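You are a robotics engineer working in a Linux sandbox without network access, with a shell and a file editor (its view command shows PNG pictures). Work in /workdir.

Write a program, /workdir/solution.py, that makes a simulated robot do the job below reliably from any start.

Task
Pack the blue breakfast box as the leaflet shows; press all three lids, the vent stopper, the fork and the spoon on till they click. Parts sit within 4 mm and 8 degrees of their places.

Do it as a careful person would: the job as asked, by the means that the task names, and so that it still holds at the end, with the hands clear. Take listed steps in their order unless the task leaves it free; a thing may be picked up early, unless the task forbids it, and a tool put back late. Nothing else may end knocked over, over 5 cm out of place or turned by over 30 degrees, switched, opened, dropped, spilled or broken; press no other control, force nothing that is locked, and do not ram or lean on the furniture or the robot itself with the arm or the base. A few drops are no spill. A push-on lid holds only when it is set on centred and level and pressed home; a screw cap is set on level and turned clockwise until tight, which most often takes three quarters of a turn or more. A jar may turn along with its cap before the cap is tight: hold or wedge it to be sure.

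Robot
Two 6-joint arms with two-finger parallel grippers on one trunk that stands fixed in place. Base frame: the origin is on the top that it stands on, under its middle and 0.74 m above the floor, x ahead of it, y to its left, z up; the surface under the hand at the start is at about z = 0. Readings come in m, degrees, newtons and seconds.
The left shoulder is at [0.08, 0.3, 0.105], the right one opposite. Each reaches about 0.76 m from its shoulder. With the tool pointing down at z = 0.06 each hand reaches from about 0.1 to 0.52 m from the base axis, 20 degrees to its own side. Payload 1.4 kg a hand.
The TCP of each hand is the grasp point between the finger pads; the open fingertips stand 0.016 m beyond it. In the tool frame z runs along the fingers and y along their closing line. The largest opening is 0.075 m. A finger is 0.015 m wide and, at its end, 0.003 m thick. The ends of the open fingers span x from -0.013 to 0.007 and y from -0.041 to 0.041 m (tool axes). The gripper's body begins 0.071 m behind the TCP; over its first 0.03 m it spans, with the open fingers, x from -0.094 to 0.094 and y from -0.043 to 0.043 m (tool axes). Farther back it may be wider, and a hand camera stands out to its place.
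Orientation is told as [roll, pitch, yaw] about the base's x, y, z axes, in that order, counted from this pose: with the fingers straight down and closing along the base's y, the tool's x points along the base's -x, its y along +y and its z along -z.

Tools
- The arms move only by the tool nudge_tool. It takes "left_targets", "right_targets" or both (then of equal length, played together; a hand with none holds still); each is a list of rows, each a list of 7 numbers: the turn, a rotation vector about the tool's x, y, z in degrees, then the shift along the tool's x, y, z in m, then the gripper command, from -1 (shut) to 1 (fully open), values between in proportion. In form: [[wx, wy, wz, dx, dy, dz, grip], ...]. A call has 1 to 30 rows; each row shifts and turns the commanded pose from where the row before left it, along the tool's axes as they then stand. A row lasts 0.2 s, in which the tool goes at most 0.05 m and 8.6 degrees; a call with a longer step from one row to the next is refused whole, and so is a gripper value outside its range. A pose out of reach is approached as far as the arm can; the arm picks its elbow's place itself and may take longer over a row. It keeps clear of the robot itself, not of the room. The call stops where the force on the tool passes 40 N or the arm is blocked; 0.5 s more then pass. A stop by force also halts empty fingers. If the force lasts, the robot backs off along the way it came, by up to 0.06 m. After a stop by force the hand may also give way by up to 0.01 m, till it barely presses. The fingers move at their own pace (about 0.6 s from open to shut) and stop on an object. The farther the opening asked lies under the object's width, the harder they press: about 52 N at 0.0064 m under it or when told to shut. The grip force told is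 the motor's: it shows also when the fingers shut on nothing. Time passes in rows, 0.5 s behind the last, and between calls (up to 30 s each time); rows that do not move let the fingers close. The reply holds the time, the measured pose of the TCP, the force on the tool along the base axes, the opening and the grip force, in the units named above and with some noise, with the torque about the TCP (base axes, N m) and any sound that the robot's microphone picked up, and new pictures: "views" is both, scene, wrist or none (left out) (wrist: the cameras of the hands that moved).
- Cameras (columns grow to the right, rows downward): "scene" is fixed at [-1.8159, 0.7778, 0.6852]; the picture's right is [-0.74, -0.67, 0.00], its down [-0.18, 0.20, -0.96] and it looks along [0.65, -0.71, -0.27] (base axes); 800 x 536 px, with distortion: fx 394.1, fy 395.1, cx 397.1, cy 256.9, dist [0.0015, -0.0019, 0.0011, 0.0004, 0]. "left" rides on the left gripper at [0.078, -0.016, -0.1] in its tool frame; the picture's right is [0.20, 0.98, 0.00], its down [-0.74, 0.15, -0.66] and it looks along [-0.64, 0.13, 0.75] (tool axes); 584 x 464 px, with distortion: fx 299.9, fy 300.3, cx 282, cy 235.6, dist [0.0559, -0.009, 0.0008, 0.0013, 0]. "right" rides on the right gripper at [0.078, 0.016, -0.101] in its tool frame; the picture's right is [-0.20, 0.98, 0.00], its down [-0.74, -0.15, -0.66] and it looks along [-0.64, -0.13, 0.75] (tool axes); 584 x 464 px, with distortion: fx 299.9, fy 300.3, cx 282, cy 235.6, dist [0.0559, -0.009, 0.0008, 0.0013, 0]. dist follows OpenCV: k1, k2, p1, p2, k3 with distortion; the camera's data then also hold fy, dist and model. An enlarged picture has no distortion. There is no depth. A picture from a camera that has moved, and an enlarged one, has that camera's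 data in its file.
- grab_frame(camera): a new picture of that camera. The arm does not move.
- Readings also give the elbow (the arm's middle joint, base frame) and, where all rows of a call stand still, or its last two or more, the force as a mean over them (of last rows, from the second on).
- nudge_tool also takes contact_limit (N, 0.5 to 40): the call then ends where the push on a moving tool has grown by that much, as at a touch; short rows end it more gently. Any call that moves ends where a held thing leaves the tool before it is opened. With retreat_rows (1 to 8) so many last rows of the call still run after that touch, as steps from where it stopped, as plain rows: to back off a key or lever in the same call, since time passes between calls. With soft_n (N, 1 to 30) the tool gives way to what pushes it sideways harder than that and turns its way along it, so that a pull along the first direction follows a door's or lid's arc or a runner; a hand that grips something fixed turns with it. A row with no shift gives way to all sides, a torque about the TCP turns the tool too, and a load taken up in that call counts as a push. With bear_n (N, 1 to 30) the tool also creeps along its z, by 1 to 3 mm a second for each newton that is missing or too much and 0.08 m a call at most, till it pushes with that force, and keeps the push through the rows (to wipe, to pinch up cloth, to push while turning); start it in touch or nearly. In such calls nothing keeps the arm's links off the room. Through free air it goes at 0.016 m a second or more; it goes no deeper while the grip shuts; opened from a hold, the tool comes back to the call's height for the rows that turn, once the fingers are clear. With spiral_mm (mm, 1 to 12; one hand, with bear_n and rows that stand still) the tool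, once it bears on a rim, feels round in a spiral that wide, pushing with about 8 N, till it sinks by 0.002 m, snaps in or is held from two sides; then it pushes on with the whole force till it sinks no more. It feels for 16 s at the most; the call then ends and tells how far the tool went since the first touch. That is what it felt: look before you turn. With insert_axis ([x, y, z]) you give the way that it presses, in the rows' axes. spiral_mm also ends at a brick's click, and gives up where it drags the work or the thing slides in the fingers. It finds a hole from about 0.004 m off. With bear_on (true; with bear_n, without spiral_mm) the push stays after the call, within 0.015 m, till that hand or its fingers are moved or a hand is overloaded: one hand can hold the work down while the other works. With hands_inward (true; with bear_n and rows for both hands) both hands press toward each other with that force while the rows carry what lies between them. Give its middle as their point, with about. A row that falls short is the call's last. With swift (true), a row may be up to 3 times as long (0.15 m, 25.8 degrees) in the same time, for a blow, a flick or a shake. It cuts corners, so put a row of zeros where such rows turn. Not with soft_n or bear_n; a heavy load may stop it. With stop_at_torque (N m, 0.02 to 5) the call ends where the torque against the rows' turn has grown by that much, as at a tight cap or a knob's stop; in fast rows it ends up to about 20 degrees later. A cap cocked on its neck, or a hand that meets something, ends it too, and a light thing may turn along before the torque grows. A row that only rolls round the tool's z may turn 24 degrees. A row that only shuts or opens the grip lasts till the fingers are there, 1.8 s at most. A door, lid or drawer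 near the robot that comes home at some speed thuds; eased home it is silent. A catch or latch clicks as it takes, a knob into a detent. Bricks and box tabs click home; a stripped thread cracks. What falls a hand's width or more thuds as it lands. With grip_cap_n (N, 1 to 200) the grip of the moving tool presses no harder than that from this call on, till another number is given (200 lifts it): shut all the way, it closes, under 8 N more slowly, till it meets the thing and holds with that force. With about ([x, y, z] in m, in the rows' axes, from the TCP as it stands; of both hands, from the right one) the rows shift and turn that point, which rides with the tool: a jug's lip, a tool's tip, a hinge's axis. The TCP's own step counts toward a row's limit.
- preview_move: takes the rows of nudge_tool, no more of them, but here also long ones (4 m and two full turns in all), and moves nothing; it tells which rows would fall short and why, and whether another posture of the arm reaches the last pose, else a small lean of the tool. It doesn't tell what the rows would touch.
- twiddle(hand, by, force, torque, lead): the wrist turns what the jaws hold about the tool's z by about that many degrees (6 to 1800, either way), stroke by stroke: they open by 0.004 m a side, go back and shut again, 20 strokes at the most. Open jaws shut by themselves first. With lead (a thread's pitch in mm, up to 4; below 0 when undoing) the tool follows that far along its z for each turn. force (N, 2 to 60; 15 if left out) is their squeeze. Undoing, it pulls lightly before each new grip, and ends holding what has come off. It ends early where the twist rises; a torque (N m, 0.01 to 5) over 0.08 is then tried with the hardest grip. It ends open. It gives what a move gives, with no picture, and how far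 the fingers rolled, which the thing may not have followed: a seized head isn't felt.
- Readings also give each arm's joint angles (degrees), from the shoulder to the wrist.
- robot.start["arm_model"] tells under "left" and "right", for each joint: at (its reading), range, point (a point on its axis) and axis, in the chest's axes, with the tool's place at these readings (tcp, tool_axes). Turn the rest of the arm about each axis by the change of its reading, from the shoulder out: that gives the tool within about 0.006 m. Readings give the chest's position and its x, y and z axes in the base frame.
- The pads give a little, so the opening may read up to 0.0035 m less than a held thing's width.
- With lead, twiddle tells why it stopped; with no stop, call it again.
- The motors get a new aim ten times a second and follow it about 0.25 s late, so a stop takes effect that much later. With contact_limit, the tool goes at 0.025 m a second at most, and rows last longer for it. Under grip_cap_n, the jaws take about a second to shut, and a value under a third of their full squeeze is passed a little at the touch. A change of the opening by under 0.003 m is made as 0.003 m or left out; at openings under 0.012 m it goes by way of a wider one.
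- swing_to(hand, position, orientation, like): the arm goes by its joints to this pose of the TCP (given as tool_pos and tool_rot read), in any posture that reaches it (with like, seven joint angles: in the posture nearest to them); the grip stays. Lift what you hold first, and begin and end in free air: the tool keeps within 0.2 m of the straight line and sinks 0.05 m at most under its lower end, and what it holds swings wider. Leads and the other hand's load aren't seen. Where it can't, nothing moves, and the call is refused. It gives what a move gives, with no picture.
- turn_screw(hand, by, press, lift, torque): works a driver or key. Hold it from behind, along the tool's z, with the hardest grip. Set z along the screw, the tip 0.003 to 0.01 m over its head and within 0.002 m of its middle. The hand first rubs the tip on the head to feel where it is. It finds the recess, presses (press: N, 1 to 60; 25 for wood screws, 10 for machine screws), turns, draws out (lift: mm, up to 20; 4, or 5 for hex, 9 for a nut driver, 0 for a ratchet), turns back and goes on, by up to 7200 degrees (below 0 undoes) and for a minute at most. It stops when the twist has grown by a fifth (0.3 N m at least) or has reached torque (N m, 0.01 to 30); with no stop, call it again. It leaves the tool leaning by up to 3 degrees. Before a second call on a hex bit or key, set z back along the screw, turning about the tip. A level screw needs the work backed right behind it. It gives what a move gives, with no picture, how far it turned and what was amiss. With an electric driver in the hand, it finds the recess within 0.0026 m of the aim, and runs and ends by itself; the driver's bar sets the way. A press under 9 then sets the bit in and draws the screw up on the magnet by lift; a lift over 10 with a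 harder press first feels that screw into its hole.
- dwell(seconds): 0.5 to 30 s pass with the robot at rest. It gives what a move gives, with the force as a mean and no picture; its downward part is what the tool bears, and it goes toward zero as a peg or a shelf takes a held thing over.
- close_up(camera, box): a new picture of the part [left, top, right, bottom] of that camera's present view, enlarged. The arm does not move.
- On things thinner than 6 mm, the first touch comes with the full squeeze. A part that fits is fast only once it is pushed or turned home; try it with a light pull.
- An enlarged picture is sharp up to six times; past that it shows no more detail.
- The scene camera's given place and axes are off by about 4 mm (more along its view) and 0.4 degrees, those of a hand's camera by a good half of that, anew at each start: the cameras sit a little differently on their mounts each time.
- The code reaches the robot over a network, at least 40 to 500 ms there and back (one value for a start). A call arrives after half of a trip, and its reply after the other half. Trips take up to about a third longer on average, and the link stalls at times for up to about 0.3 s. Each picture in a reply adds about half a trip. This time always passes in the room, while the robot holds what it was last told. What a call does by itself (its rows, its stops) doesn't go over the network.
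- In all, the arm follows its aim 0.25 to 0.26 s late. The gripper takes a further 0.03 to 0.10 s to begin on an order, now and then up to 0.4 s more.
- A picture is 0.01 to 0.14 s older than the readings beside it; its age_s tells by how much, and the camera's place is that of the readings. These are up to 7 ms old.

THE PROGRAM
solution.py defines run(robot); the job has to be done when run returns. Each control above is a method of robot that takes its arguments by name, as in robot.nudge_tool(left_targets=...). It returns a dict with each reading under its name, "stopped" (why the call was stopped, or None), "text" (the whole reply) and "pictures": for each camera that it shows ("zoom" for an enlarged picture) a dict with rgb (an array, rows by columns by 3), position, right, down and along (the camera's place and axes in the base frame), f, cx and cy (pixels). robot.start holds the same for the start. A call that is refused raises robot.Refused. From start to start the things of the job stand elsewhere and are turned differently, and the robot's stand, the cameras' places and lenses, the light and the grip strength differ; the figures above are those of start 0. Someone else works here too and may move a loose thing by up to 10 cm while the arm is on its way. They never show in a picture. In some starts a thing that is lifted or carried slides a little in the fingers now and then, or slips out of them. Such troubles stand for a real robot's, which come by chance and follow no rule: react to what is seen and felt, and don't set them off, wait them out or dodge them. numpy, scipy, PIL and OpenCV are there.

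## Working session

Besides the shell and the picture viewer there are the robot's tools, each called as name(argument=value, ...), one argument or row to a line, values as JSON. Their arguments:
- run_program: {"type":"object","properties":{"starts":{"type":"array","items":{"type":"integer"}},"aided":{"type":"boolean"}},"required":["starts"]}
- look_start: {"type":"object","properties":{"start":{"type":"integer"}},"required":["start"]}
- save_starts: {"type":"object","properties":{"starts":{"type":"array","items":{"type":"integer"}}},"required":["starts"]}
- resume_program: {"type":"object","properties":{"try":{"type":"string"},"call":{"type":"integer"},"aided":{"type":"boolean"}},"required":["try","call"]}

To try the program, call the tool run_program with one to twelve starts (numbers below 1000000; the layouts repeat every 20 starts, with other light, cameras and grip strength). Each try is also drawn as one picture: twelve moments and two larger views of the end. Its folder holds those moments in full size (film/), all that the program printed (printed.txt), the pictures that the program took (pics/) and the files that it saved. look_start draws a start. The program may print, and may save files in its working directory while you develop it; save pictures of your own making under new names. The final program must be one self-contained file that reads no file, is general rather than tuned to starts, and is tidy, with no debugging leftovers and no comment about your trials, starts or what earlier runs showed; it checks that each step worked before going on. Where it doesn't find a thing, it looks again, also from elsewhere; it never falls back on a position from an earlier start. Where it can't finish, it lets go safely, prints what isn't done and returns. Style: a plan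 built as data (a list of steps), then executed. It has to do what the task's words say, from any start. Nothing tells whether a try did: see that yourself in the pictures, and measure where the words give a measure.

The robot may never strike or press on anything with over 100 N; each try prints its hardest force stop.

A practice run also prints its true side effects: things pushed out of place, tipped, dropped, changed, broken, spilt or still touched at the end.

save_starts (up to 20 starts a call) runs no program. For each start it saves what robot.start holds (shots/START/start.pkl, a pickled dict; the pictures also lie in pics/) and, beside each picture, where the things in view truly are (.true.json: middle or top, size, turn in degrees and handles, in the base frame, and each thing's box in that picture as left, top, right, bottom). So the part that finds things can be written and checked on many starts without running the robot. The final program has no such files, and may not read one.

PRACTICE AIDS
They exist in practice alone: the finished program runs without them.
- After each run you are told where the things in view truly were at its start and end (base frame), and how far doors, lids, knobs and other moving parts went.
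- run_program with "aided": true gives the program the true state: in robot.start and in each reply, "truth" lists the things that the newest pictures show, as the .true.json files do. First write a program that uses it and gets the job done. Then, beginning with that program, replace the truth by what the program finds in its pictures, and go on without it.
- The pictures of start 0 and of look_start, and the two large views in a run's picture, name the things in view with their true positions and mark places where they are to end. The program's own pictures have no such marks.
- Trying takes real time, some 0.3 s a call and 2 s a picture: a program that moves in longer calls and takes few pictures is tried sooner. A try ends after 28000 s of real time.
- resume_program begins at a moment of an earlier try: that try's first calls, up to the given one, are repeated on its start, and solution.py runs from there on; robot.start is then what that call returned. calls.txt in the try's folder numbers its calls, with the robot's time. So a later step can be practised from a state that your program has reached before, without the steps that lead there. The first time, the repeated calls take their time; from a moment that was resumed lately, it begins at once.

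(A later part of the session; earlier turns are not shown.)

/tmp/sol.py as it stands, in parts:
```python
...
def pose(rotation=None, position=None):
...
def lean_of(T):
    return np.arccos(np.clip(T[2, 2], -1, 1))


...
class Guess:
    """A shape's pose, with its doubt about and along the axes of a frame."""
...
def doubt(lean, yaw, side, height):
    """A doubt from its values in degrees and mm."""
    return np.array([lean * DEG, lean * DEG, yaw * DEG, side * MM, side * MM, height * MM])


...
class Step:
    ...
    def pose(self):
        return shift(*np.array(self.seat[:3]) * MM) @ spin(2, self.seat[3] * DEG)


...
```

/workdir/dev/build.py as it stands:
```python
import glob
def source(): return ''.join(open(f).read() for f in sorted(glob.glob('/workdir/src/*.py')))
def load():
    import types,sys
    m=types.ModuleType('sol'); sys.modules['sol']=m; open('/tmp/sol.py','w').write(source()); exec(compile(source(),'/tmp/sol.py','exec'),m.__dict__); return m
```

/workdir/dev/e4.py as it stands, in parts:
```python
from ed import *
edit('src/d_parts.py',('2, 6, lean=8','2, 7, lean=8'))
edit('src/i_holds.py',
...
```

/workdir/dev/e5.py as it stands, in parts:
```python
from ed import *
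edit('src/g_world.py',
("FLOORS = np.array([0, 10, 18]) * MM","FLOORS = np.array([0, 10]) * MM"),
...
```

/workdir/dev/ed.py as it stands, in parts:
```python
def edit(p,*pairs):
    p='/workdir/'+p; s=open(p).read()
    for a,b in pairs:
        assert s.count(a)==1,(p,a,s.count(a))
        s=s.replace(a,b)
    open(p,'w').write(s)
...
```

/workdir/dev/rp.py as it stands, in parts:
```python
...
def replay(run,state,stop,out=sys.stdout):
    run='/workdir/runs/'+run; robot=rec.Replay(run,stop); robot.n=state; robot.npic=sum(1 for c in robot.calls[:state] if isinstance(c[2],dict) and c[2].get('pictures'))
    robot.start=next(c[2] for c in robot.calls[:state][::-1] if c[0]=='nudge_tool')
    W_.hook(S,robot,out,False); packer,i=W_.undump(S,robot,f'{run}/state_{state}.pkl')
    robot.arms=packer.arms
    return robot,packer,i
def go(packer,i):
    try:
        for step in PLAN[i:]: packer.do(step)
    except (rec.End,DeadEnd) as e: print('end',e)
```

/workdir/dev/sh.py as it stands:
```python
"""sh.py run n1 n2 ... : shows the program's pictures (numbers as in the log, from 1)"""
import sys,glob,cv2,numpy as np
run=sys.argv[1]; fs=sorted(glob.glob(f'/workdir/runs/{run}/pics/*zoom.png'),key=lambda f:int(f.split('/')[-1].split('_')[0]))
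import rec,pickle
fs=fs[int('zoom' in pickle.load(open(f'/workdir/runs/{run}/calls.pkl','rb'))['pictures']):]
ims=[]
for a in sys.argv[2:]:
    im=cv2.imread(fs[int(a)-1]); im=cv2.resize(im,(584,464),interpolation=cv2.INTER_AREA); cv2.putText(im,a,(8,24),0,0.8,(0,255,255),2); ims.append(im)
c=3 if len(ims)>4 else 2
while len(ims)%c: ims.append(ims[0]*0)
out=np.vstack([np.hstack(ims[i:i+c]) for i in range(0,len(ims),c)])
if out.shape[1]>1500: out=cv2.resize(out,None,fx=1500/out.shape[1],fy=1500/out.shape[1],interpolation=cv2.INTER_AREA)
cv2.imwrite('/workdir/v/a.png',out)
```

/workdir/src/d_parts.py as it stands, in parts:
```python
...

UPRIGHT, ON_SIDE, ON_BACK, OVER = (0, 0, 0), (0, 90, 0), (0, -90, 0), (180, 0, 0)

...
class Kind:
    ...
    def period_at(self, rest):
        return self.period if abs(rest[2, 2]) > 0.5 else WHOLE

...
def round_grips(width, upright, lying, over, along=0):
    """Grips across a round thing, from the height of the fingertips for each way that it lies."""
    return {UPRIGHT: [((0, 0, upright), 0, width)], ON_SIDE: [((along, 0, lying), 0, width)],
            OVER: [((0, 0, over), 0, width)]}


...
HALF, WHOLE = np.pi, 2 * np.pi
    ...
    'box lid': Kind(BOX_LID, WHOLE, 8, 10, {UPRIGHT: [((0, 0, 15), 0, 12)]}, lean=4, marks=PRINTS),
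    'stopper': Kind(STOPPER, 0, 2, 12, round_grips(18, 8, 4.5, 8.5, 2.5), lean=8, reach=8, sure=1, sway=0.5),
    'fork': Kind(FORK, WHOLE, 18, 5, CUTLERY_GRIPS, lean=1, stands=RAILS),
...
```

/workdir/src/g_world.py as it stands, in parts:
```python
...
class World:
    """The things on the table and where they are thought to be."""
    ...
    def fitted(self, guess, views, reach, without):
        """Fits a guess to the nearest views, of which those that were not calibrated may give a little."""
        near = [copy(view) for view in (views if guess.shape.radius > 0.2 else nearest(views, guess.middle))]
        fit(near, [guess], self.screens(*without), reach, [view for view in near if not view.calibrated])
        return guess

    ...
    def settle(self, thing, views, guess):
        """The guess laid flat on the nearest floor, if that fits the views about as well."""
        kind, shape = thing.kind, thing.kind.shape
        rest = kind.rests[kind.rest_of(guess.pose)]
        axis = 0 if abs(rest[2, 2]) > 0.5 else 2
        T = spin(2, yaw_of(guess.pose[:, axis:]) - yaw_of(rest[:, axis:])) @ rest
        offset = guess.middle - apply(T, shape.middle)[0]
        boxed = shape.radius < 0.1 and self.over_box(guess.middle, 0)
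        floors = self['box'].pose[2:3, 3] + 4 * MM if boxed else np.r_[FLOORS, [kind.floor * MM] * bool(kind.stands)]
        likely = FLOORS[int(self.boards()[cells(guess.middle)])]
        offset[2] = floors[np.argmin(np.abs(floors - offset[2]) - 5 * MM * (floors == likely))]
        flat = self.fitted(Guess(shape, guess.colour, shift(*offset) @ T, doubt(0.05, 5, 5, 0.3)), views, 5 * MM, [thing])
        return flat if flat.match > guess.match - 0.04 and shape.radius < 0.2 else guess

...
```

View /workdir/v/a.png

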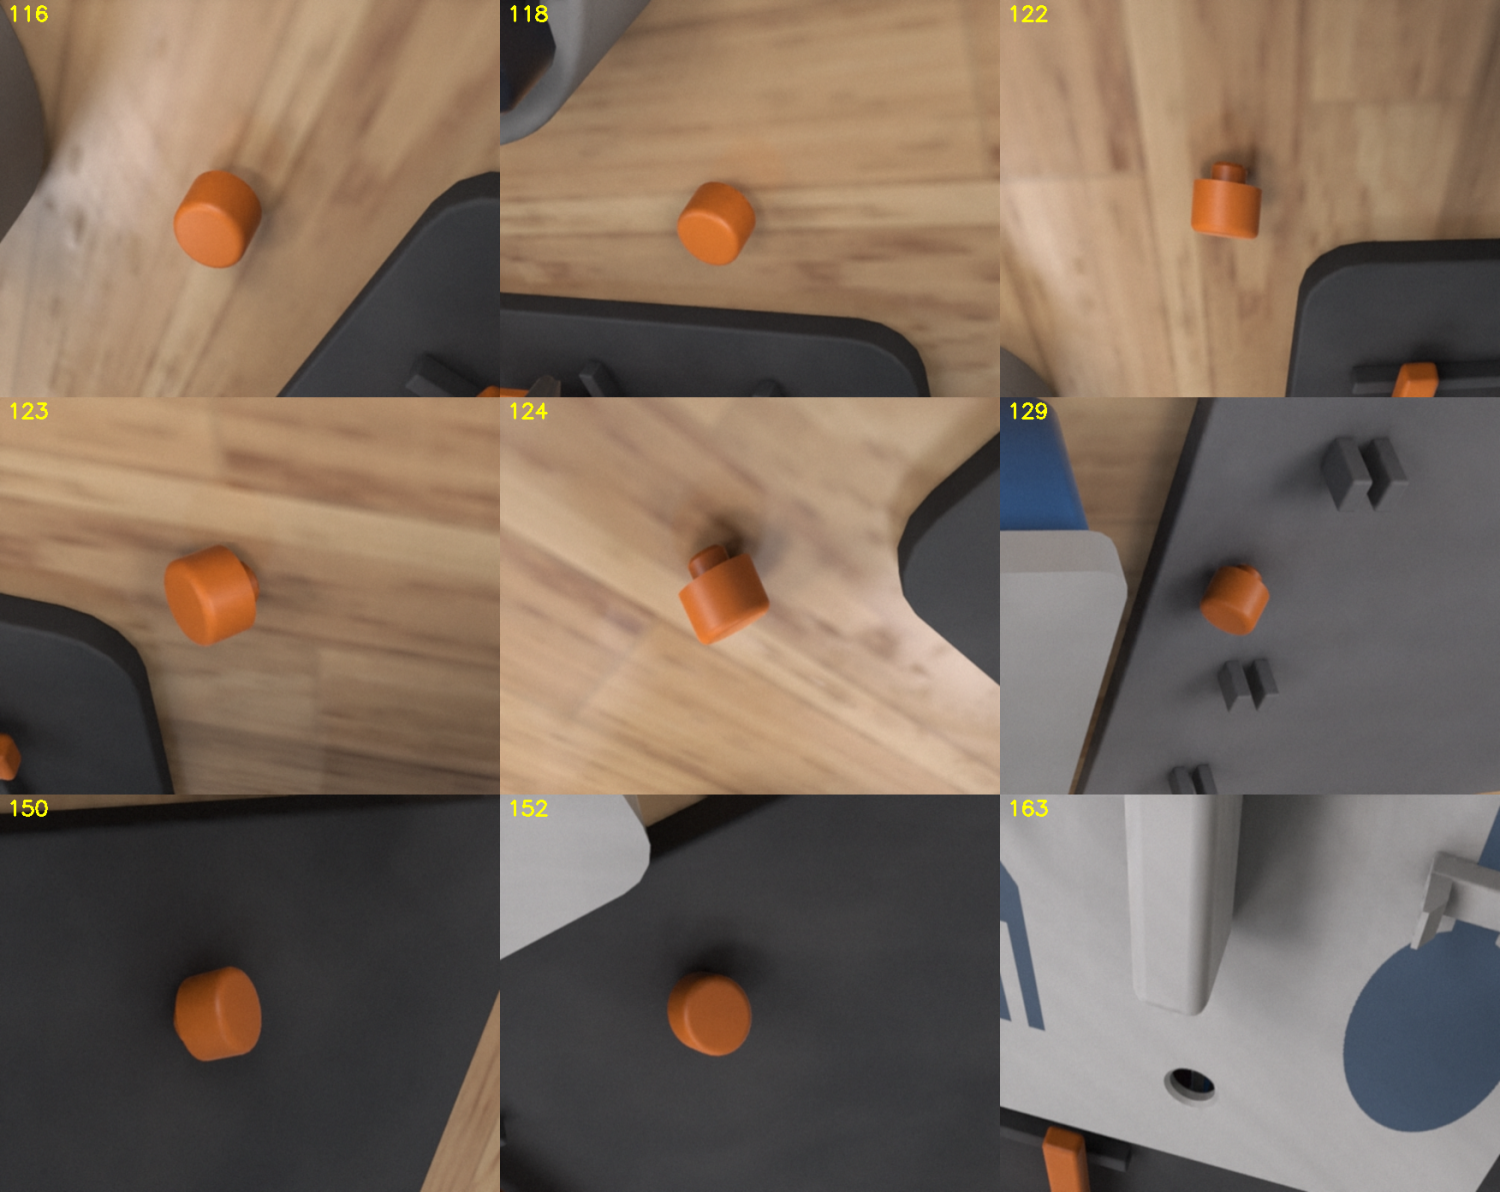

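```bash
cd /workdir; cat dev/wrap.py dev/rp.py dev/ed.py; ls runs/079_start206/state_*; ./py sh.py 079_start206 161 162 170 171
```

```text
"""Runs the built program with a log."""
import os; os.environ['OMP_NUM_THREADS']=os.environ['OPENBLAS_NUM_THREADS']='1'
import sys,time,traceback,pickle,numpy as np,cv2
cv2.setNumThreads(1)
import build,rec
np.set_printoptions(precision=1,suppress=True,linewidth=200)
NAMES={'box':'breakfast box','first sandwich':'sandwich','second sandwich':'sandwich','red pot':'red dip pot','green pot':'green dip pot','stopper':'vent stopper'}
def consts(S):
    out={n:v for n,v in vars(S).items() if isinstance(v,S.Shape)}; out.update({'K'+n:k for n,k in S.KINDS.items()}); return out
def dump(S,packer,robot,name):
    ids={id(v):n for n,v in consts(S).items()}; ids[id(robot)]='robot'
    class P(pickle.Pickler):
        def persistent_id(s,o):
            if isinstance(o,S.View): return 'none'
            if isinstance(o,tuple) and len(o)==2 and isinstance(o[1],np.ndarray) and o[1].size>1e5 and o[1].ndim==3: return 'none'
            if isinstance(o,dict) and 'pictures' in o: return 'reply'
            return ids.get(id(o))
    P(open(name,'wb')).dump(packer)
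def undump(S,robot,name):
    c=consts(S); c.update(robot=robot,none=None,reply=robot.start)
    class U(pickle.Unpickler):
        def persistent_load(s,n): return c[n]
    out=U(open(name,'rb')).load()
    for a in out[0].arms:
        if a.__dict__.get('stances',0) is None: del a.__dict__['stances']
    return out
def hook(S,robot,f,states=True):
    U=np.r_[[S.DEG]*3,[S.MM]*3]
    def fmt(w):
        if isinstance(w,S.Guess): return 'm%.2f s%.0f'%(w.match,w.seen*1000)
        if isinstance(w,np.ndarray) and w.shape==(6,): return '['+' '.join('%.1f'%x for x in w/U)+']'
        if isinstance(w,float): return '%.3g'%w
        if isinstance(w,tuple) and w and w[0]=='truth': return versus(*w[1:])
        return str(w)
    def true(thing,T):
        c=[t for t in robot.truth or [] if t['name'].endswith(NAMES.get(thing.name,thing.name))]
        return min(c,key=lambda t:S.norm(np.array(t['centre'])-T[:3,3])) if c else None
    def versus(thing,T,box):
        M=T@S.shift(*thing.kind.shape.middle); e=S.inverse(box.pose)@M; per=thing.kind.period
        out='est(%.1f %.1f %.1f %.1f)'%(*e[:3,3]*1000,S.wrap(S.yaw_of(e),per/1.999)/S.DEG if per else 0)
        a,b=true(thing,M),true(box,box.pose)
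        if a and b:
            y=b['yaw']*S.DEG; y+=np.pi*(abs(S.wrap(y-S.yaw_of(box.pose)))>2)
            p=S.apply(S.inverse(S.shift(*b['centre'])@S.shift(z=-0.028)@S.spin(2,y)),np.array(a['centre']))[0]*1000
            out+=' true(%.1f %.1f %.1f %.0f t%.0f)'%(*p,S.wrap(a['yaw']-b['yaw'],90) if per else 0,a['tilt'])
        return out
    def note(*w): print('#%d/%d'%(robot.n,robot.npic),*map(fmt,w),file=f,flush=True)
    S.note=note; send=S.Arm.send
    def logged(arm,rows,**o):
        r=send(arm,rows,**o); R=arm.reply; extra={k:v for k,v in R.items() if k not in('text','pictures','stopped','t','truth','stops so far') and not k.startswith(('left_','right_','chest','stopped in')) and 'joints allow' not in k and 'head pan' not in k}
        print('   .%d %s n%d'%(robot.n,arm.hand[0],len(rows)),' '.join('%s=%s'%(k[:4],v) for k,v in o.items() if k not in('touching','insert_axis')),np.array(arm.reading('tool_pos'))*1000,'F',np.array(arm.reading('ft_force')).round(),'w%.1f g%.0f'%(arm.reading('width')*1000,arm.reading('gripper_force')),(r or '').replace('stopped in ','').replace('the force on the tool ','')[:70],str(extra or '')[:300],file=f,flush=True)
        return r
    S.Arm.send=logged
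    do=S.Packer.do
    def saved(packer,step):
        note('STEP',step.part)
        if states: dump(S,(packer,S.PLAN.index(step)),robot,'state_%d.pkl'%robot.n)
        return do(packer,step)
    S.Packer.do=saved
def run(robot):
    S=build.load(); open('source.py','w').write(build.source()); robot=rec.Rec(robot); f=open('log.txt','w'); hook(S,robot,f)
    try:
        if robot.start['t']>1:
            def off(l):
                r=next(c[2] for c in rec.load('/workdir/runs/'+l[0])[1][:int(l[1])][::-1] if c[0]=='nudge_tool'); return sum(np.abs(np.subtract(r[k],robot.start[k])).sum() for k in ('left_tool_pos','right_tool_pos'))+abs(r['t']-robot.start['t'])*1e-3
            l=min((l.split() for l in open('/workdir/dev/resume.txt') if l.strip()),key=off); print(l,file=f)
            packer,i=undump(S,robot,'/workdir/runs/%s/state_%s.pkl'%(l[0],l[1]))
            if not hasattr(packer.world,'clutter'):
                W=packer.world; unknown=W.table*(1-W.bare)*(sum(S.footprint(*item) for item in W.shapes())==0); W.clutter=cv2.dilate(cv2.morphologyEx(unknown.astype(np.float32),cv2.MORPH_OPEN,np.ones((15,15))),np.ones((9,9)))
            S.PLAN[:]=S.PLAN[i:i+int(l[2])]; packer.survey=lambda:None
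            S.Packer.__new__=staticmethod(lambda *a:packer); S.Packer.__init__=lambda *a:None; S.Packer.survey=lambda s:None; del packer.survey
        S.run(robot)
    except Exception: traceback.print_exc(file=f); f.flush(); print(traceback.format_exc()[-300:])
"""Replays a run from one of its saved states."""
from base import *
import wrap as W_
def replay(run,state,stop,out=sys.stdout):
    run='/workdir/runs/'+run; robot=rec.Replay(run,stop); robot.n=state; robot.npic=sum(1 for c in robot.calls[:state] if isinstance(c[2],dict) and c[2].get('pictures'))
    robot.start=next(c[2] for c in robot.calls[:state][::-1] if c[0]=='nudge_tool')
    W_.hook(S,robot,out,False); packer,i=W_.undump(S,robot,f'{run}/state_{state}.pkl')
    robot.arms=packer.arms
    return robot,packer,i
def go(packer,i):
    try:
        for step in PLAN[i:]: packer.do(step)
    except (rec.End,DeadEnd) as e: print('end',e)
def edit(p,*pairs):
    p='/workdir/'+p; s=open(p).read()
    for a,b in pairs:
        assert s.count(a)==1,(p,a,s.count(a))
        s=s.replace(a,b)
    open(p,'w').write(s)
def between(p,start,end,new):
    p='/workdir/'+p; s=open(p).read(); assert s.count(start)==1,(start,s.count(start)); a=s.index(start); b=s.index(end,a+1) if end else len(s)
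    open(p,'w').write(s[:a]+new+s[b:])
runs/079_start206/state_105.pkl
runs/079_start206/state_140.pkl
runs/079_start206/state_172.pkl
runs/079_start206/state_210.pkl
runs/079_start206/state_245.pkl
runs/079_start206/state_296.pkl
runs/079_start206/state_34.pkl
runs/079_start206/state_341.pkl
runs/079_start206/state_343.pkl
runs/079_start206/state_345.pkl
runs/079_start206/state_347.pkl
runs/079_start206/state_400.pkl
runs/079_start206/state_69.pkl
```

```bash
cd /workdir; cat src/h_arm.py
```

```text
# -------------------------------------------------------------------- moving

OPEN, SLACK = 0.075, 0.8
FINGER_SKIN = FINGERS[0].skin(3 * MM)
BODY_SKIN = np.vstack([PALM.skin(15 * MM), BRACKET.skin(15 * MM)])
LINK_SKIN = LINK.skin(30 * MM)
TIPS = shift(z=16 * MM)
CLASPS = [(0, 2), (3, 2), (-3, 1.5), (2, 1.5), (-2, 1), (4, 1), (-4, 0)]
CARRY = np.radians([-18, 100, 84])
MIRROR = {'left': np.ones(6), 'right': np.array([-1, 1, 1, 1, -1, -1])}


def gaps(points, shapes, limit, table=True):
    """For each set of points, its least distance from the table and the shapes, up to a limit."""
    least = np.minimum(points[..., 2] + (not table), limit)
    low, high = points.min((0, 1)) - limit, points.max((0, 1)) + limit
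    for shape, T in shapes:
        corners = apply(T, shape.corners)
        if (corners.min(0) < high).all() and (corners.max(0) > low).all():
            local = apply(inverse(T), points)
            near = ((local > shape.low - limit) & (local < shape.high + limit)).all(-1)
            least[near] = np.minimum(least[near], shape.distance(local[near]))
    return least.min(1)


class Arm:
    """One arm. Poses are true poses of the tool, as the calibrated model gives them."""

    def __init__(self, robot, hand):
        self.robot, self.hand = robot, hand
        self.model = Model(robot.start, hand)
        self.reply = robot.start
        self.aim, self.opening = read_pose(robot.start, hand), OPEN
        self.held, self.in_hand, self.gripped, self.snapped = None, None, 0.0, False
        picture = robot.start['pictures'][hand]
        self.size, self.f = np.array(picture['rgb'].shape[1::-1]), picture['f']

    def reading(self, name):
        return self.reply[f'{self.hand}_{name}']

    @property
    def q(self):
        return self.model.chain.solve(read_pose(self.reply, self.hand))

    @property
    def tool(self):
        return self.model.tool(self.q)

    @cached_property
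    def stances(self):
        """Many postures with the hand over the table, and the camera's pose in each."""
        low, high = np.radians([(-100, -60, 45, 120, -70, -110), (70, 50, 150, 200, 70, 110)])
        q = np.random.default_rng(0).uniform(low, high, (300000, 6)) * MIRROR[self.hand]
        q[:, 3] -= q[:, 1] + q[:, 2]
        wrists = self.model.chain.frames(q)[3][:, :3, 3] - self.model.chain.base
        q = q[(self.margin(q) > 4 * DEG) & (wrists[:, 0] * np.cos(q[:, 0]) + wrists[:, 1] * np.sin(q[:, 0]) > 0.08)]
        tools = self.model.tool(q)
        high = tools[:, 2, 3] > 0.09
        return q[high], tools[high] @ self.model.mount

    def links(self, q):
        """The poses of the pieces that make up the arm from the shoulder to the wrist."""
        shoulder, elbow, end = (self.model.foot @ T for T in self.model.chain.frames(q)[:3])
        return [shoulder @ shift(z=0.15), elbow, elbow @ shift(z=0.14), end @ shift(z=-0.02)]

    def shapes(self, q=None):
        """The shapes of the arm and its load, now or in the posture q."""
        q = self.q if q is None else q
        tool = self.model.tool(q)
        load = [(self.held.kind.shape, tool @ self.in_hand)] if self.held else []
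        return hand_shapes(tool, self.reading('width')) + [(BRACKET, tool)] + [(LINK, T) for T in self.links(q)] + load

    def skin(self, q, opening, load=()):
        """Points on the arm, and on its load, for each posture."""
        tool, finger = self.model.tool(q), FINGER_SKIN + np.multiply.outer(opening, [[0, 0.5, 0]])
        hand = [apply(tool, points) for points in (finger, finger * [1, -1, 1], BODY_SKIN, *load)]
        return np.concatenate(hand + [apply(T, LINK_SKIN) for T in self.links(q)], axis=1)

    def margin(self, q):
        """How far the joints are from their limits, and the elbow from straight."""
        low, high = self.model.chain.limits.T
        straight = q[..., 2] - self.model.chain.crank - 20 * DEG
        return np.nan_to_num(np.minimum(np.minimum(q - low, high - q).min(-1), straight), nan=-1)

    def mind_load(self, slipped):
        """Keeps track of the load. After a slip the fingers get time to settle, and slack fingers are shut."""
        for opening in (self.opening, 0):
            if slipped or self.reading('gripper_force') < SLACK:
                self.opening, slipped = opening, False
                self.reply = self.robot.nudge_tool(**{self.hand + '_targets': [self.row(np.zeros(6))] * 12})
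        self.held.pose = self.tool @ self.in_hand
        if self.reading('width') < 0.3 * self.gripped:
            self.held.lost, self.held = True, None
            self.rise(HOVER)
            raise Setback('the hand is empty')

    def row(self, step):
        return [*np.degrees(step[:3]).tolist(), *step[3:].tolist(), 2 * min(self.opening / OPEN, 1) - 1]

    def send(self, path, touching=False, **options):
        """Leads the tool through read poses; gives why it was stopped, if it was.

        In free air the steps count from where the tool is, which makes up for its sag;
        in touch they count from where it was last aimed.
        """
        rows, last = [], self.aim if touching else read_pose(self.reply, self.hand)
        for T in path:
            whole = twist(inverse(last) @ T)
            count = int(max(norm(whole[:3]) / (8 * DEG), norm(whole[3:]) / 0.045)) + 1
            for i in range(count):
                rows.append(self.row(twist(inverse(untwist(whole * i / count)) @ untwist(whole * (i + 1) / count))))
            last = T
        for i in range(0, len(rows), 30):
            self.reply = self.robot.nudge_tool(**{self.hand + '_targets': rows[i:i + 30]}, **options)
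            self.snapped |= any(word in str(self.reply.get('heard')) for word in ('snap', 'click'))
            stopped = self.reply['stopped']
            self.aim = read_pose(self.reply, self.hand) if stopped else last
            slipped = 'left the tool' in str(stopped)
            if self.held:
                self.mind_load(slipped)
            if slipped:
                return self.send(path[np.abs(path - self.aim).sum((1, 2)).argmin():], touching=touching, **options)
            if stopped:
                return stopped

    def follow(self, joints, **options):
        if (self.margin(joints) < -15 * DEG).any():
            raise Setback('a pose is out of reach')
        return self.send(self.model.chain.forward(joints), **options)

    def grip(self, opening, **options):
        self.opening = opening
        return self.send([self.aim], touching=True, **options)

    def clasp(self, kind, T, width):
        """Shuts the fingers on a part, with the tool at T; tells whether they have stopped on something as wide as it.

        A soft part holds only once it has given way. Met flat, it stops the fingers too soon, so they try again aslant.
        """
        wide = self.opening
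        for roll, give in CLASPS if kind.shut else CLASPS[:1]:
            if roll:
                self.grip(wide)
                self.plumb(T @ TIPS @ spin(0, roll * DEG) @ inverse(TIPS), contact_limit=15)
            for _ in range(2):
                self.grip(kind.shut * MM)
            less = width - self.reading('width')
            if less > give * MM:
                break
        return self.reading('gripper_force') > SLACK and -4 * MM < less < min((14 if kind.shut else 6) * MM, 0.7 * width)

    def height_over(self, T):
        return self.tool[2, 3] - T[2, 3]

    def plumb(self, T, step=5 * MM, **options):
        """Moves the tool onto the vertical through T, and then along it to T."""
        height = self.height_over(T)
        heights = np.linspace(height, 0, int(abs(height) / step) + 2)[1:]
        return self.follow(self.model.joints(np.array([shift(z=z) @ T for z in heights])), **options)

    def above(self, T, height):
        """The pose T lifted by this height, or as far as the joints let it."""
        poses = np.array([shift(z=z) @ T for z in np.arange(height, -5 * MM, -5 * MM).clip(0)])
        return poses[np.argmax(np.r_[self.margin(self.model.joints(poses[:-1])) > 0, True])]

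    def rise(self, height, step=12 * MM):
        self.plumb(self.above(self.tool, max(height, 1 * MM)), step)

    def lower(self, T, *pauses):
        """Lowers the tool gently onto T, setting it in line at each pause; gives how far above T it ends.

        Friction can stop the arm too, so a stop counts only if a short push gets no further.
        """
        for pause in [p for p in pauses if p < self.height_over(T) - 1 * MM] + [0]:
            goal = shift(z=pause) @ T
            while self.plumb(goal, contact_limit=15) and self.height_over(goal) > 2 * MM:
                before = self.height_over(goal)
                self.plumb(shift(z=max(before - 6 * MM, 0)) @ goal)
                if before - self.height_over(goal) < 2.5 * MM or self.height_over(goal) < 2 * MM:
                    break
            if self.height_over(goal) > 3 * MM:
                self.ease()
                break
        return self.height_over(T)

    def press(self):
        """Pushes the load straight down, harder and harder, until it snaps in."""
        q, chain, aim = self.q, self.model.chain, self.aim
        wind_up = chain.wind_up(q, self.in_hand[:3, 3])
        for force in range(10, 71, 5):
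            if self.snapped or self.send([chain.forward(q + force * wind_up)] * 2, touching=True):
                break
            note('press', force, twist(inverse(chain.forward(q)) @ chain.forward(self.q)))
            if self.reading('ft_force')[2] > 36:
                break
        self.ease()

    def ease(self):
        """Takes the push off."""
        self.send([read_pose(self.reply, self.hand)] * 2, touching=True)

    def roomiest(self, T, width, shapes):
        """The opening at which the fingers, with the tool at T, are farthest from both a part and the shapes."""
        plays = np.arange(1.5, 7, 0.5) * MM
        fingers = np.array([FINGER_SKIN + [0, width / 2 + play, 0] for play in plays])
        room = gaps(apply(T, np.concatenate([fingers, fingers * [1, -1, 1]], axis=1)), shapes, 8 * MM, table=False)
        return max(width + 2 * plays[np.minimum(room, plays).argmax()], 12.5 * MM)

    def berth(self, tools):
        """How far the palm is from the nearer shoulder, and from the pole."""
        palm = (inverse(self.model.foot) @ tools)[..., :3, :] @ [-0.023, 0, -0.068, 1]
        aside = norm(np.abs(palm[..., :2]) - np.abs(self.model.chain.base[:2]))
        return np.hypot(aside, (palm[..., 2] - 0.075).clip(0)), norm(palm[..., :2])

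    def cramped(self, tools):
        """Whether the robot, which keeps a wide berth of itself, might balk at any of the tool poses."""
        return np.min(self.berth(tools)) < 0.2

    def balks(self, joints):
        """The postures of a way that the robot would stop short of, numbered from its end."""
        poses = self.model.chain.forward(np.vstack([self.q, joints]))
        rows = [self.row(twist(step))[:6] + [1] for step in inverse(poses[:-1]) @ poses[1:]]
        try:
            short = re.search(r'short: row ([\d, ]+)', self.robot.preview_move(**{self.hand + '_targets': rows})['text'])
        except self.robot.Refused:
            return set()
        note('allows', self.hand, poses[-1, :3, 3] * 1000, short and short.string[:150])
        return {len(rows) - int(row) for row in short[1].split(',')} if short else set()

    def tightness(self, T):
        """A cost if the robot only just lets the tool come down on T, and inf if it doesn't."""
        around = [shift(x * MM, y * MM) @ T for x, y in ((5, 0), (0, 5), (-5, 0), (0, -5))]
        joints = self.model.joints(np.array([self.above(T, HOVER), self.above(T, HOVER / 2), shift(z=-4 * MM) @ T, *around]))
        balks = self.balks(np.vstack([np.linspace(self.q, self.lifted(joints[0], 0.5), 6)[1:], joints]))
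        return np.inf if balks & {4, 5, 6} else 4 * bool(balks & {0, 1, 2, 3})

    def lifted(self, q, share):
        """The posture q with the hand drawn up and in."""
        return np.r_[q[0], q[1:4] + share * (CARRY - q[1:4]), q[4:]]

    def outside(self, q, way):
        """The posture q, with the hand moved this way if it is cramped there."""
        tool = self.model.tool(q)
        moved = self.model.joints(shift(*way) @ tool)
        return moved if any(way) and self.cramped(tool) and self.margin(moved) > 0 else q

    def route(self, goal, shapes):
        """A way through joint space that keeps clear of the shapes and the robot, lifted as far as that takes."""
        load = [apply(self.in_hand, self.held.kind.shape.skin(10 * MM))] if self.held else []
        start, pace, routes = self.q, 0.05 if self.held else 0.09, []
        for way, lift in product([(0, 0, 0), (0.12, 0, 0.02), (0.06, 0, 0.12)], (0, 0.1, 0.2, 0.35, 0.6, 1)):
            first, last = self.outside(start, way), self.outside(goal, way)
            corners = [start, first, self.lifted(first, lift), self.lifted(last, lift), last, goal]
            path = np.vstack([np.linspace(a, b, int(np.abs(b - a).max() / pace) + 2)[1:]
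                              for a, b in zip(corners, corners[1:]) if (a != b).any()])
            if any(np.array_equal(path, tried) for _, tried in routes):
                continue
            room = gaps(self.skin(np.vstack([start, path]), max(self.opening, self.reading('width')), load), shapes, 30 * MM)
            steps = np.arange(len(room))
            wanted = np.minimum(np.minimum(room[0] + 4 * MM * steps, room[-1] + 4 * MM * steps[::-1]), 28 * MM)
            spare = (room - wanted).min() + 3 * MM
            if self.cramped(self.model.tool(path)) and self.balks(path[::-(len(path) // 30 + 1)][::-1]) - {0}:
                spare = min(spare, 0) - 25 * MM
            routes.append((spare, path))
            if spare > 0:
                break
        return max(routes, key=lambda route: route[0])[1]

    def look(self, points=None):
        """A picture, enlarged to the points if there are any."""
        low, high = np.zeros(2), self.size
        if points is not None:
            local = apply(inverse(self.tool @ self.model.mount), points)
            pixels = local[:, :2] / local[:, 2:].clip(1e-3) * self.f + self.size / 2
            half = self.size * np.clip((np.ptp(pixels, axis=0) / self.size).max() / 2 + 0.06, 0.15, 0.5)
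            middle = np.clip((pixels.min(0) + pixels.max(0)) / 2, half, self.size - half)
            low, high = middle - half, middle + half
        picture = self.robot.close_up(camera=self.hand, box=np.r_[low, high].astype(int).tolist())['pictures']['zoom']
        return View(self.model, self.q, self.reading('width'), picture)
```

View /workdir/v/a.png

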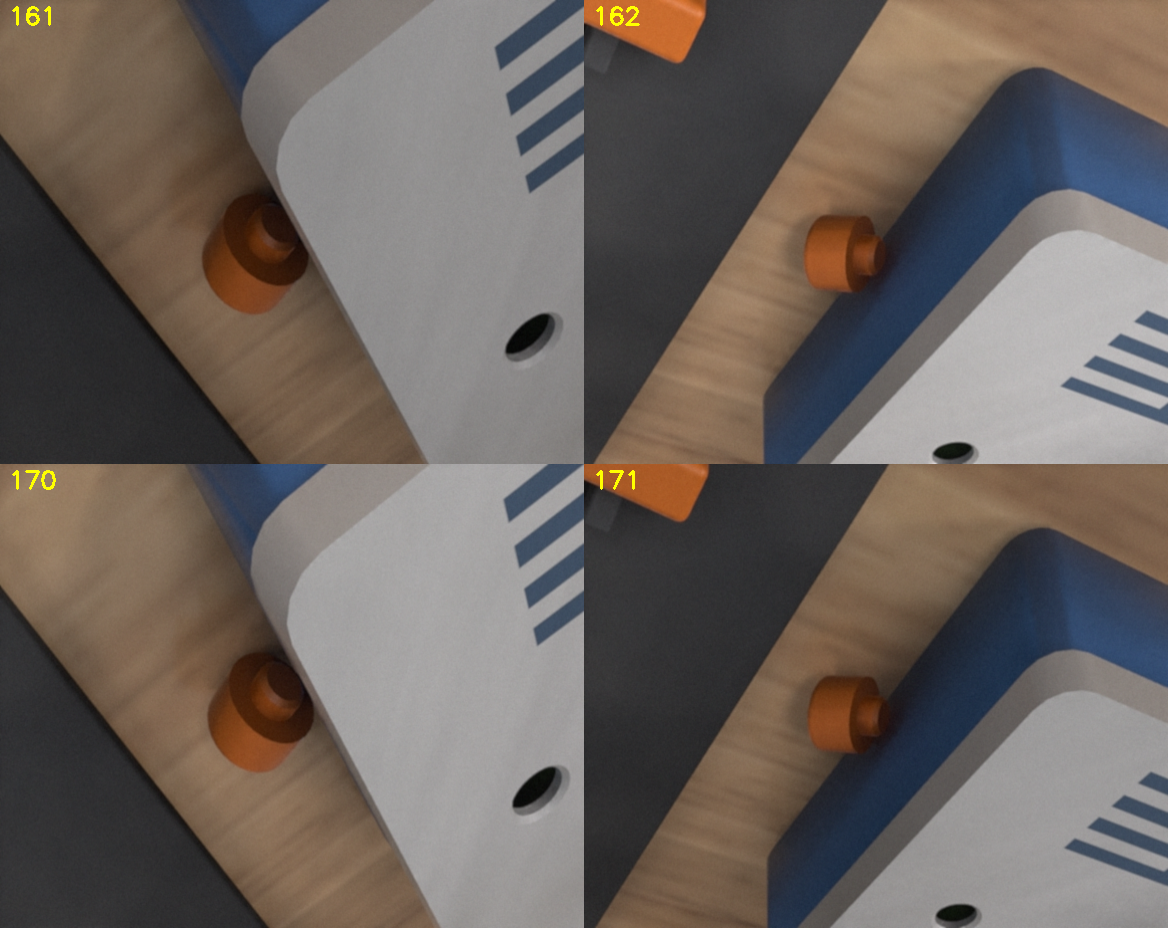

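```bash
cd /workdir; ./py - <<'EOF'
from ed import edit
edit('src/d_parts.py',
("UPRIGHT, ON_SIDE, ON_BACK, OVER = (0, 0, 0), (0, 90, 0), (0, -90, 0), (180, 0, 0)","UPRIGHT, LEANING, ON_SIDE, OVER = (0, 0, 0), (0, 44, 0), (0, 90, 0), (180, 0, 0)"),
("        return self.period if abs(rest[2, 2]) > 0.5 else WHOLE","        return self.period if abs(rest[2, 2]) > 0.9 else WHOLE"),
("round_grips(18, 8, 4.5, 8.5, 2.5), lean=8, reach=8, sure=1, sway=0.5),","round_grips(18, 8, 4.5, 8.5, 2.5) | {LEANING: [((1.7, 0, 6.5), 0, 18)]},\n                    lean=8, reach=8, sure=1, sway=0.5),"))
edit('src/g_world.py',("axis = 0 if abs(rest[2, 2]) > 0.5 else 2","axis = 0 if abs(rest[2, 2]) > 0.9 else 2"))
EOF
grep -n ON_BACK src/*.py
cat > dev/t1.py <<'EOF'
from rp import *
import io
run,state,stop=sys.argv[1],int(sys.argv[2]),int(sys.argv[3])
robot,packer,i=replay(run,state,stop,io.StringIO())
orient=S.World.orient
def spy(W,thing,views):
    g=orient(W,thing,views)
    free=Guess(g.shape,g.colour,g.pose,doubt(8,10,20,6)); W.fitted(free,views,3*MM,[thing])
    print(robot.n,'orient',lean_of(g.pose)/DEG,g.match,g.pose[:3,3]*1000,'free',lean_of(free.pose)/DEG,free.match,free.middle*1000,flush=True)
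    return g
S.World.orient=spy
go(packer,i)
EOF
./py t1.py 079_start206 400 583 2>&1 | tail
```

```text
418 orient 0.002453244105919954 0.9728639573141967 [110.5  21.1   0. ] free 2.674259322737331 0.9711173912281711 [110.6  20.8   8.8]
447 orient 43.9982611353606 0.8900687384092006 [131.6  97.2   2.8] free 42.518416738947785 0.830844443493098 [129.9  91.4  10. ]
end call 450: preview_move but recorded nudge_tool
```

```bash
cd /workdir; echo "079_start206 400 3" > dev/resume.txt; ls runs/079_start215/state_* runs/079_start218/state_* runs/079_start135/state_* | tr '\n' ' '; grep -h 'STEP stopper' runs/079_start215/log.txt runs/079_start218/log.txt runs/079_start135/log.txt; cat solution.py
```

```text
runs/079_start135/state_104.pkl runs/079_start135/state_150.pkl runs/079_start135/state_179.pkl runs/079_start135/state_240.pkl runs/079_start135/state_275.pkl runs/079_start135/state_304.pkl runs/079_start135/state_337.pkl runs/079_start135/state_34.pkl runs/079_start135/state_340.pkl runs/079_start135/state_342.pkl runs/079_start135/state_344.pkl runs/079_start135/state_385.pkl runs/079_start135/state_475.pkl runs/079_start135/state_532.pkl runs/079_start135/state_70.pkl runs/079_start215/state_105.pkl runs/079_start215/state_138.pkl runs/079_start215/state_167.pkl runs/079_start215/state_224.pkl runs/079_start215/state_258.pkl runs/079_start215/state_287.pkl runs/079_start215/state_331.pkl runs/079_start215/state_334.pkl runs/079_start215/state_336.pkl runs/079_start215/state_338.pkl runs/079_start215/state_34.pkl runs/079_start215/state_376.pkl runs/079_start215/state_462.pkl runs/079_start215/state_538.pkl runs/079_start215/state_71.pkl runs/079_start218/state_110.pkl runs/079_start218/state_141.pkl runs/079_start218/state_182.pkl runs/079_start218/state_216.pkl runs/079_start218/state_268.pkl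 runs/079_start218/state_304.pkl runs/079_start218/state_34.pkl runs/079_start218/state_344.pkl runs/079_start218/state_346.pkl runs/079_start218/state_348.pkl runs/079_start218/state_350.pkl runs/079_start218/state_389.pkl runs/079_start218/state_480.pkl runs/079_start218/state_516.pkl runs/079_start218/state_71.pkl #376/114 STEP stopper
#389/111 STEP stopper
#385/117 STEP stopper
import sys; sys.path.insert(0,'/workdir/dev')
from wrap import run
```

resume_program(
  try="079_start206",
  call=400,
)

```text
start 206: the program ran to its end; ended at 985 s after 136 calls; force stops 0; side effects: none; picture: runs/080_start206/film.png
truly, at the start (base frame, m): blue breakfast box middle [0.286, 0.203, 0.028], turned -90.0 degrees; long divider middle [0.354, 0.378, 0.033], turned -90.0 degrees; short divider middle [0.209, 0.38, 0.033], turned 0.0 degrees; green dip pot middle [0.101, 0.532, 0.018], turned 6.0 degrees; red dip pot middle [0.184, 0.545, 0.028], turned -90.0 degrees; toasted sandwich middle [0.461, 0.559, 0.023], turned 127.0 degrees; toasted sandwich middle [0.358, 0.567, 0.026], turned -105.0 degrees; green pot lid middle [0.264, 0.46, 0.015], turned -90.0 degrees; red pot lid middle [0.397, 0.431, 0.015], turned -2.0 degrees; box lid middle [0.391, -0.117, 0.026], turned 167.0 degrees; orange fork middle [0.172, -0.039, 0.023], turned -93.0 degrees; orange spoon middle [0.231, -0.042, 0.023], turned -93.0 degrees; napkin middle [0.276, -0.37, 0.024], its own corners [[0.283, -0.385, 0.001], [0.339, -0.451, 0.005], [0.352, -0.379, 0.031], [0.157, -0.283, 0.003]], 23% lying open; grey packing board middle [0.294, 0.485, 0.013], turned -90.0 degrees; black packing board middle [0.279, -0.091, 0.009], turned -93.0 degrees; beech toast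 board middle [0.266, 0.47, -0.137], turned -90.0 degrees
truly, at the end (base frame, m): blue breakfast box middle [0.283, 0.204, 0.028], turned -91.0 degrees; long divider middle [0.282, 0.182, 0.027], turned -91.0 degrees; short divider middle [0.282, 0.147, 0.027], turned -90.0 degrees; green dip pot middle [0.314, 0.146, 0.022], turned 22.0 degrees; red dip pot middle [0.251, 0.148, 0.022], turned 117.0 degrees; toasted sandwich middle [0.311, 0.241, 0.02], turned 90.0 degrees; toasted sandwich middle [0.256, 0.242, 0.02], turned 89.0 degrees; green pot lid middle [0.314, 0.146, 0.037], turned -32.0 degrees; box lid middle [0.283, 0.204, 0.064], turned -91.0 degrees; orange vent stopper middle [0.282, 0.13, 0.063], turned 91.0 degrees; orange fork middle [0.24, 0.205, 0.068], turned -90.0 degrees; orange spoon middle [0.326, 0.204, 0.068], turned -91.0 degrees; grey packing board middle [0.294, 0.485, 0.013], turned -90.0 degrees; napkin middle [0.276, -0.37, 0.024], its own corners [[0.283, -0.385, 0.001], [0.339, -0.451, 0.005], [0.352, -0.379, 0.031], [0.157, -0.283, 0.003]], 23% lying open; beech toast board middle [0.266, 0.47, -0.137], turned -90.0 degrees
```

```bash
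cd /workdir; ./nl 080_start206 | grep -v allows | head -40; printf "079_start215 376 1\n079_start218 389 1\n079_start135 385 1\n" > dev/resume.txt
```

```text
== 080_start206
#0/0 STEP stopper
#18/3 orient stopper 0.00254 m0.98 s278 90 m0.51 s305 180 m0.71 s367 27.5 m0.53 s309
#19/3 carry stopper ('left', 4.2, '', 0, 0)
#44/7 slid? [0 0 0 0.5 0 -0.9] m0.67 s81
#48/9 slid? [0 0 0 0.5 -0.1 -0.1] m0.74 s75
#58/11 pressed True [-0.7 1.3 -0.2 -0.1 -0.5 0.3]
#63/12 seated [0 0 0 0.2 -0.2 0] est(73.6 1.2 60.5 0)
#63/12 STEP fork
#64/12 carry fork ('left', 0.9, '', 0, 0)
#96/20 pressed True [-0.3 -0.2 -0.4 0.3 -0.5 0.6]
#101/21 seated [0 0 0.4 -0.3 -0.3 0.1] est(-0.7 -41.6 65.6 0.2)
#101/21 STEP spoon
#101/21 carry spoon ('left', 0.9, '', 0, 0)
#128/29 pressed True [-0.4 -0.2 -0.3 1 0 -0.3]
#134/30 seated [0.1 -0.1 -0.1 -1.1 -0.1 0.5] est(-1.3 44.6 67.6 -0.3)
```

resume_program(
  try="079_start215",
  call=376,
)

```text
start 215: the program ran to its end; ended at 990 s after 64 calls; force stops 0; side effects: none; picture: runs/081_start215/film.png
truly, at the start (base frame, m): blue breakfast box middle [0.327, 0.06, 0.028], turned -98.0 degrees; long divider middle [0.404, 0.228, 0.033], turned -90.0 degrees; short divider middle [0.259, 0.23, 0.033], turned 0.0 degrees; green dip pot middle [0.453, 0.504, 0.023], turned 83.0 degrees; toasted sandwich middle [0.474, 0.351, 0.026], turned -153.0 degrees; toasted sandwich middle [0.166, 0.138, 0.016], turned -100.0 degrees; green pot lid middle [0.314, 0.31, 0.015], turned -90.0 degrees; red pot lid middle [0.191, 0.28, 0.014], turned 141.0 degrees; box lid middle [0.404, -0.225, 0.026], turned -90.0 degrees; orange vent stopper middle [0.259, -0.086, 0.009], turned 168.0 degrees; orange fork middle [0.234,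 -0.209, 0.023], turned -90.0 degrees; orange spoon middle [0.294, -0.208, 0.023], turned -90.0 degrees; grey packing board middle [0.344, 0.335, 0.013], turned -90.0 degrees; black packing board middle [0.344, -0.255, 0.009], turned -90.0 degrees; napkin middle [0.326, -0.52, 0.024], its own corners [[0.333, -0.535, 0.001], [0.389, -0.601, 0.005], [0.402, -0.529, 0.031], [0.207, -0.433, 0.003]], 23% lying open; leaflet middle [0.609, 0.019, 0.133], turned -91.0 degrees
truly, at the end (base frame, m): blue breakfast box middle [0.326, 0.061, 0.028], turned -98.0 degrees; long divider middle [0.322, 0.04, 0.027], turned -98.0 degrees; green dip pot middle [0.348, 0.0, 0.022], turned -4.0 degrees; toasted sandwich middle [0.304, 0.101, 0.02], turned 82.0 degrees; green pot lid middle [0.348, 0.0, 0.037], turned -114.0 degrees; box lid middle [0.326, 0.061, 0.064], turned -98.0 degrees; orange vent stopper middle [0.316, -0.012, 0.063], turned 44.0 degrees; orange fork middle [0.234, -0.208, 0.023], turned -90.0 degrees; orange spoon middle [0.294, -0.208, 0.023], turned -90.0 degrees; napkin middle [0.326, -0.52, 0.024], its own corners [[0.333, -0.535, 0.001], [0.389, -0.601, 0.005], [0.402, -0.529, 0.031], [0.207, -0.433, 0.003]], 23% lying open; grey packing board middle [0.344, 0.335, 0.013], turned -90.0 degrees; black packing board middle [0.344, -0.255, 0.009], turned -90.0 degrees
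```

resume_program(
  try="079_start218",
  call=389,
)

```text
start 218: the program ran to its end; ended at 993 s after 72 calls; force stops 0; side effects: none; picture: runs/082_start218/film.png
truly, at the start (base frame, m): blue breakfast box middle [0.337, -0.066, 0.028], turned -114.0 degrees; long divider middle [0.404, 0.128, 0.033], turned -90.0 degrees; short divider middle [0.259, 0.13, 0.033], turned 0.0 degrees; green dip pot middle [0.136, 0.159, 0.018], turned 177.0 degrees; red dip pot middle [0.234, 0.295, 0.028], turned -90.0 degrees; toasted sandwich middle [0.468, 0.38, 0.026], turned 16.0 degrees; toasted sandwich middle [0.419, 0.218, 0.026], turned 0.0 degrees; red pot lid middle [0.255, 0.363, 0.015], turned -40.0 degrees; box lid middle [0.404, -0.325, 0.026], turned -90.0 degrees; orange fork middle [0.234, -0.309, 0.023], turned -90.0 degrees; orange spoon middle [0.294, -0.308, 0.023], turned -90.0 degrees; black packing board middle [0.344, -0.355, 0.009], turned -90.0 degrees; grey packing board middle [0.344, 0.235, 0.013], turned -90.0 degrees; leaflet middle [0.603, -0.075, 0.133], turned -92.0 degrees; white salad board middle [0.316, -0.36, -0.158], turned -90.0 degrees; beech toast board middle [0.316, 0.22, -0.137], turned -90.0 degrees
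truly, at the end (base frame, m): blue breakfast box middle [0.336, -0.066, 0.028], turned -114.0 degrees; long divider middle [0.327, -0.086, 0.027], turned -114.0 degrees; toasted sandwich middle [0.327, -0.022, 0.02], turned -114.0 degrees; toasted sandwich middle [0.376, -0.043, 0.02], turned -114.0 degrees; box lid middle [0.336, -0.066, 0.064], turned -114.0 degrees; orange vent stopper middle [0.306, -0.133, 0.063], turned -98.0 degrees; orange fork middle [0.234, -0.309, 0.023], turned -90.0 degrees; orange spoon middle [0.294, -0.308, 0.023], turned -90.0 degrees; napkin middle [0.326, -0.62, 0.024], its own corners [[0.333, -0.635, 0.001], [0.389, -0.701, 0.005], [0.402, -0.629, 0.031], [0.207, -0.533, 0.003]], 23% lying open; black packing board middle [0.344, -0.355, 0.009], turned -90.0 degrees; grey packing board middle [0.344, 0.235, 0.013], turned -90.0 degrees; white salad board middle [0.316, -0.36, -0.158], turned -90.0 degrees
```

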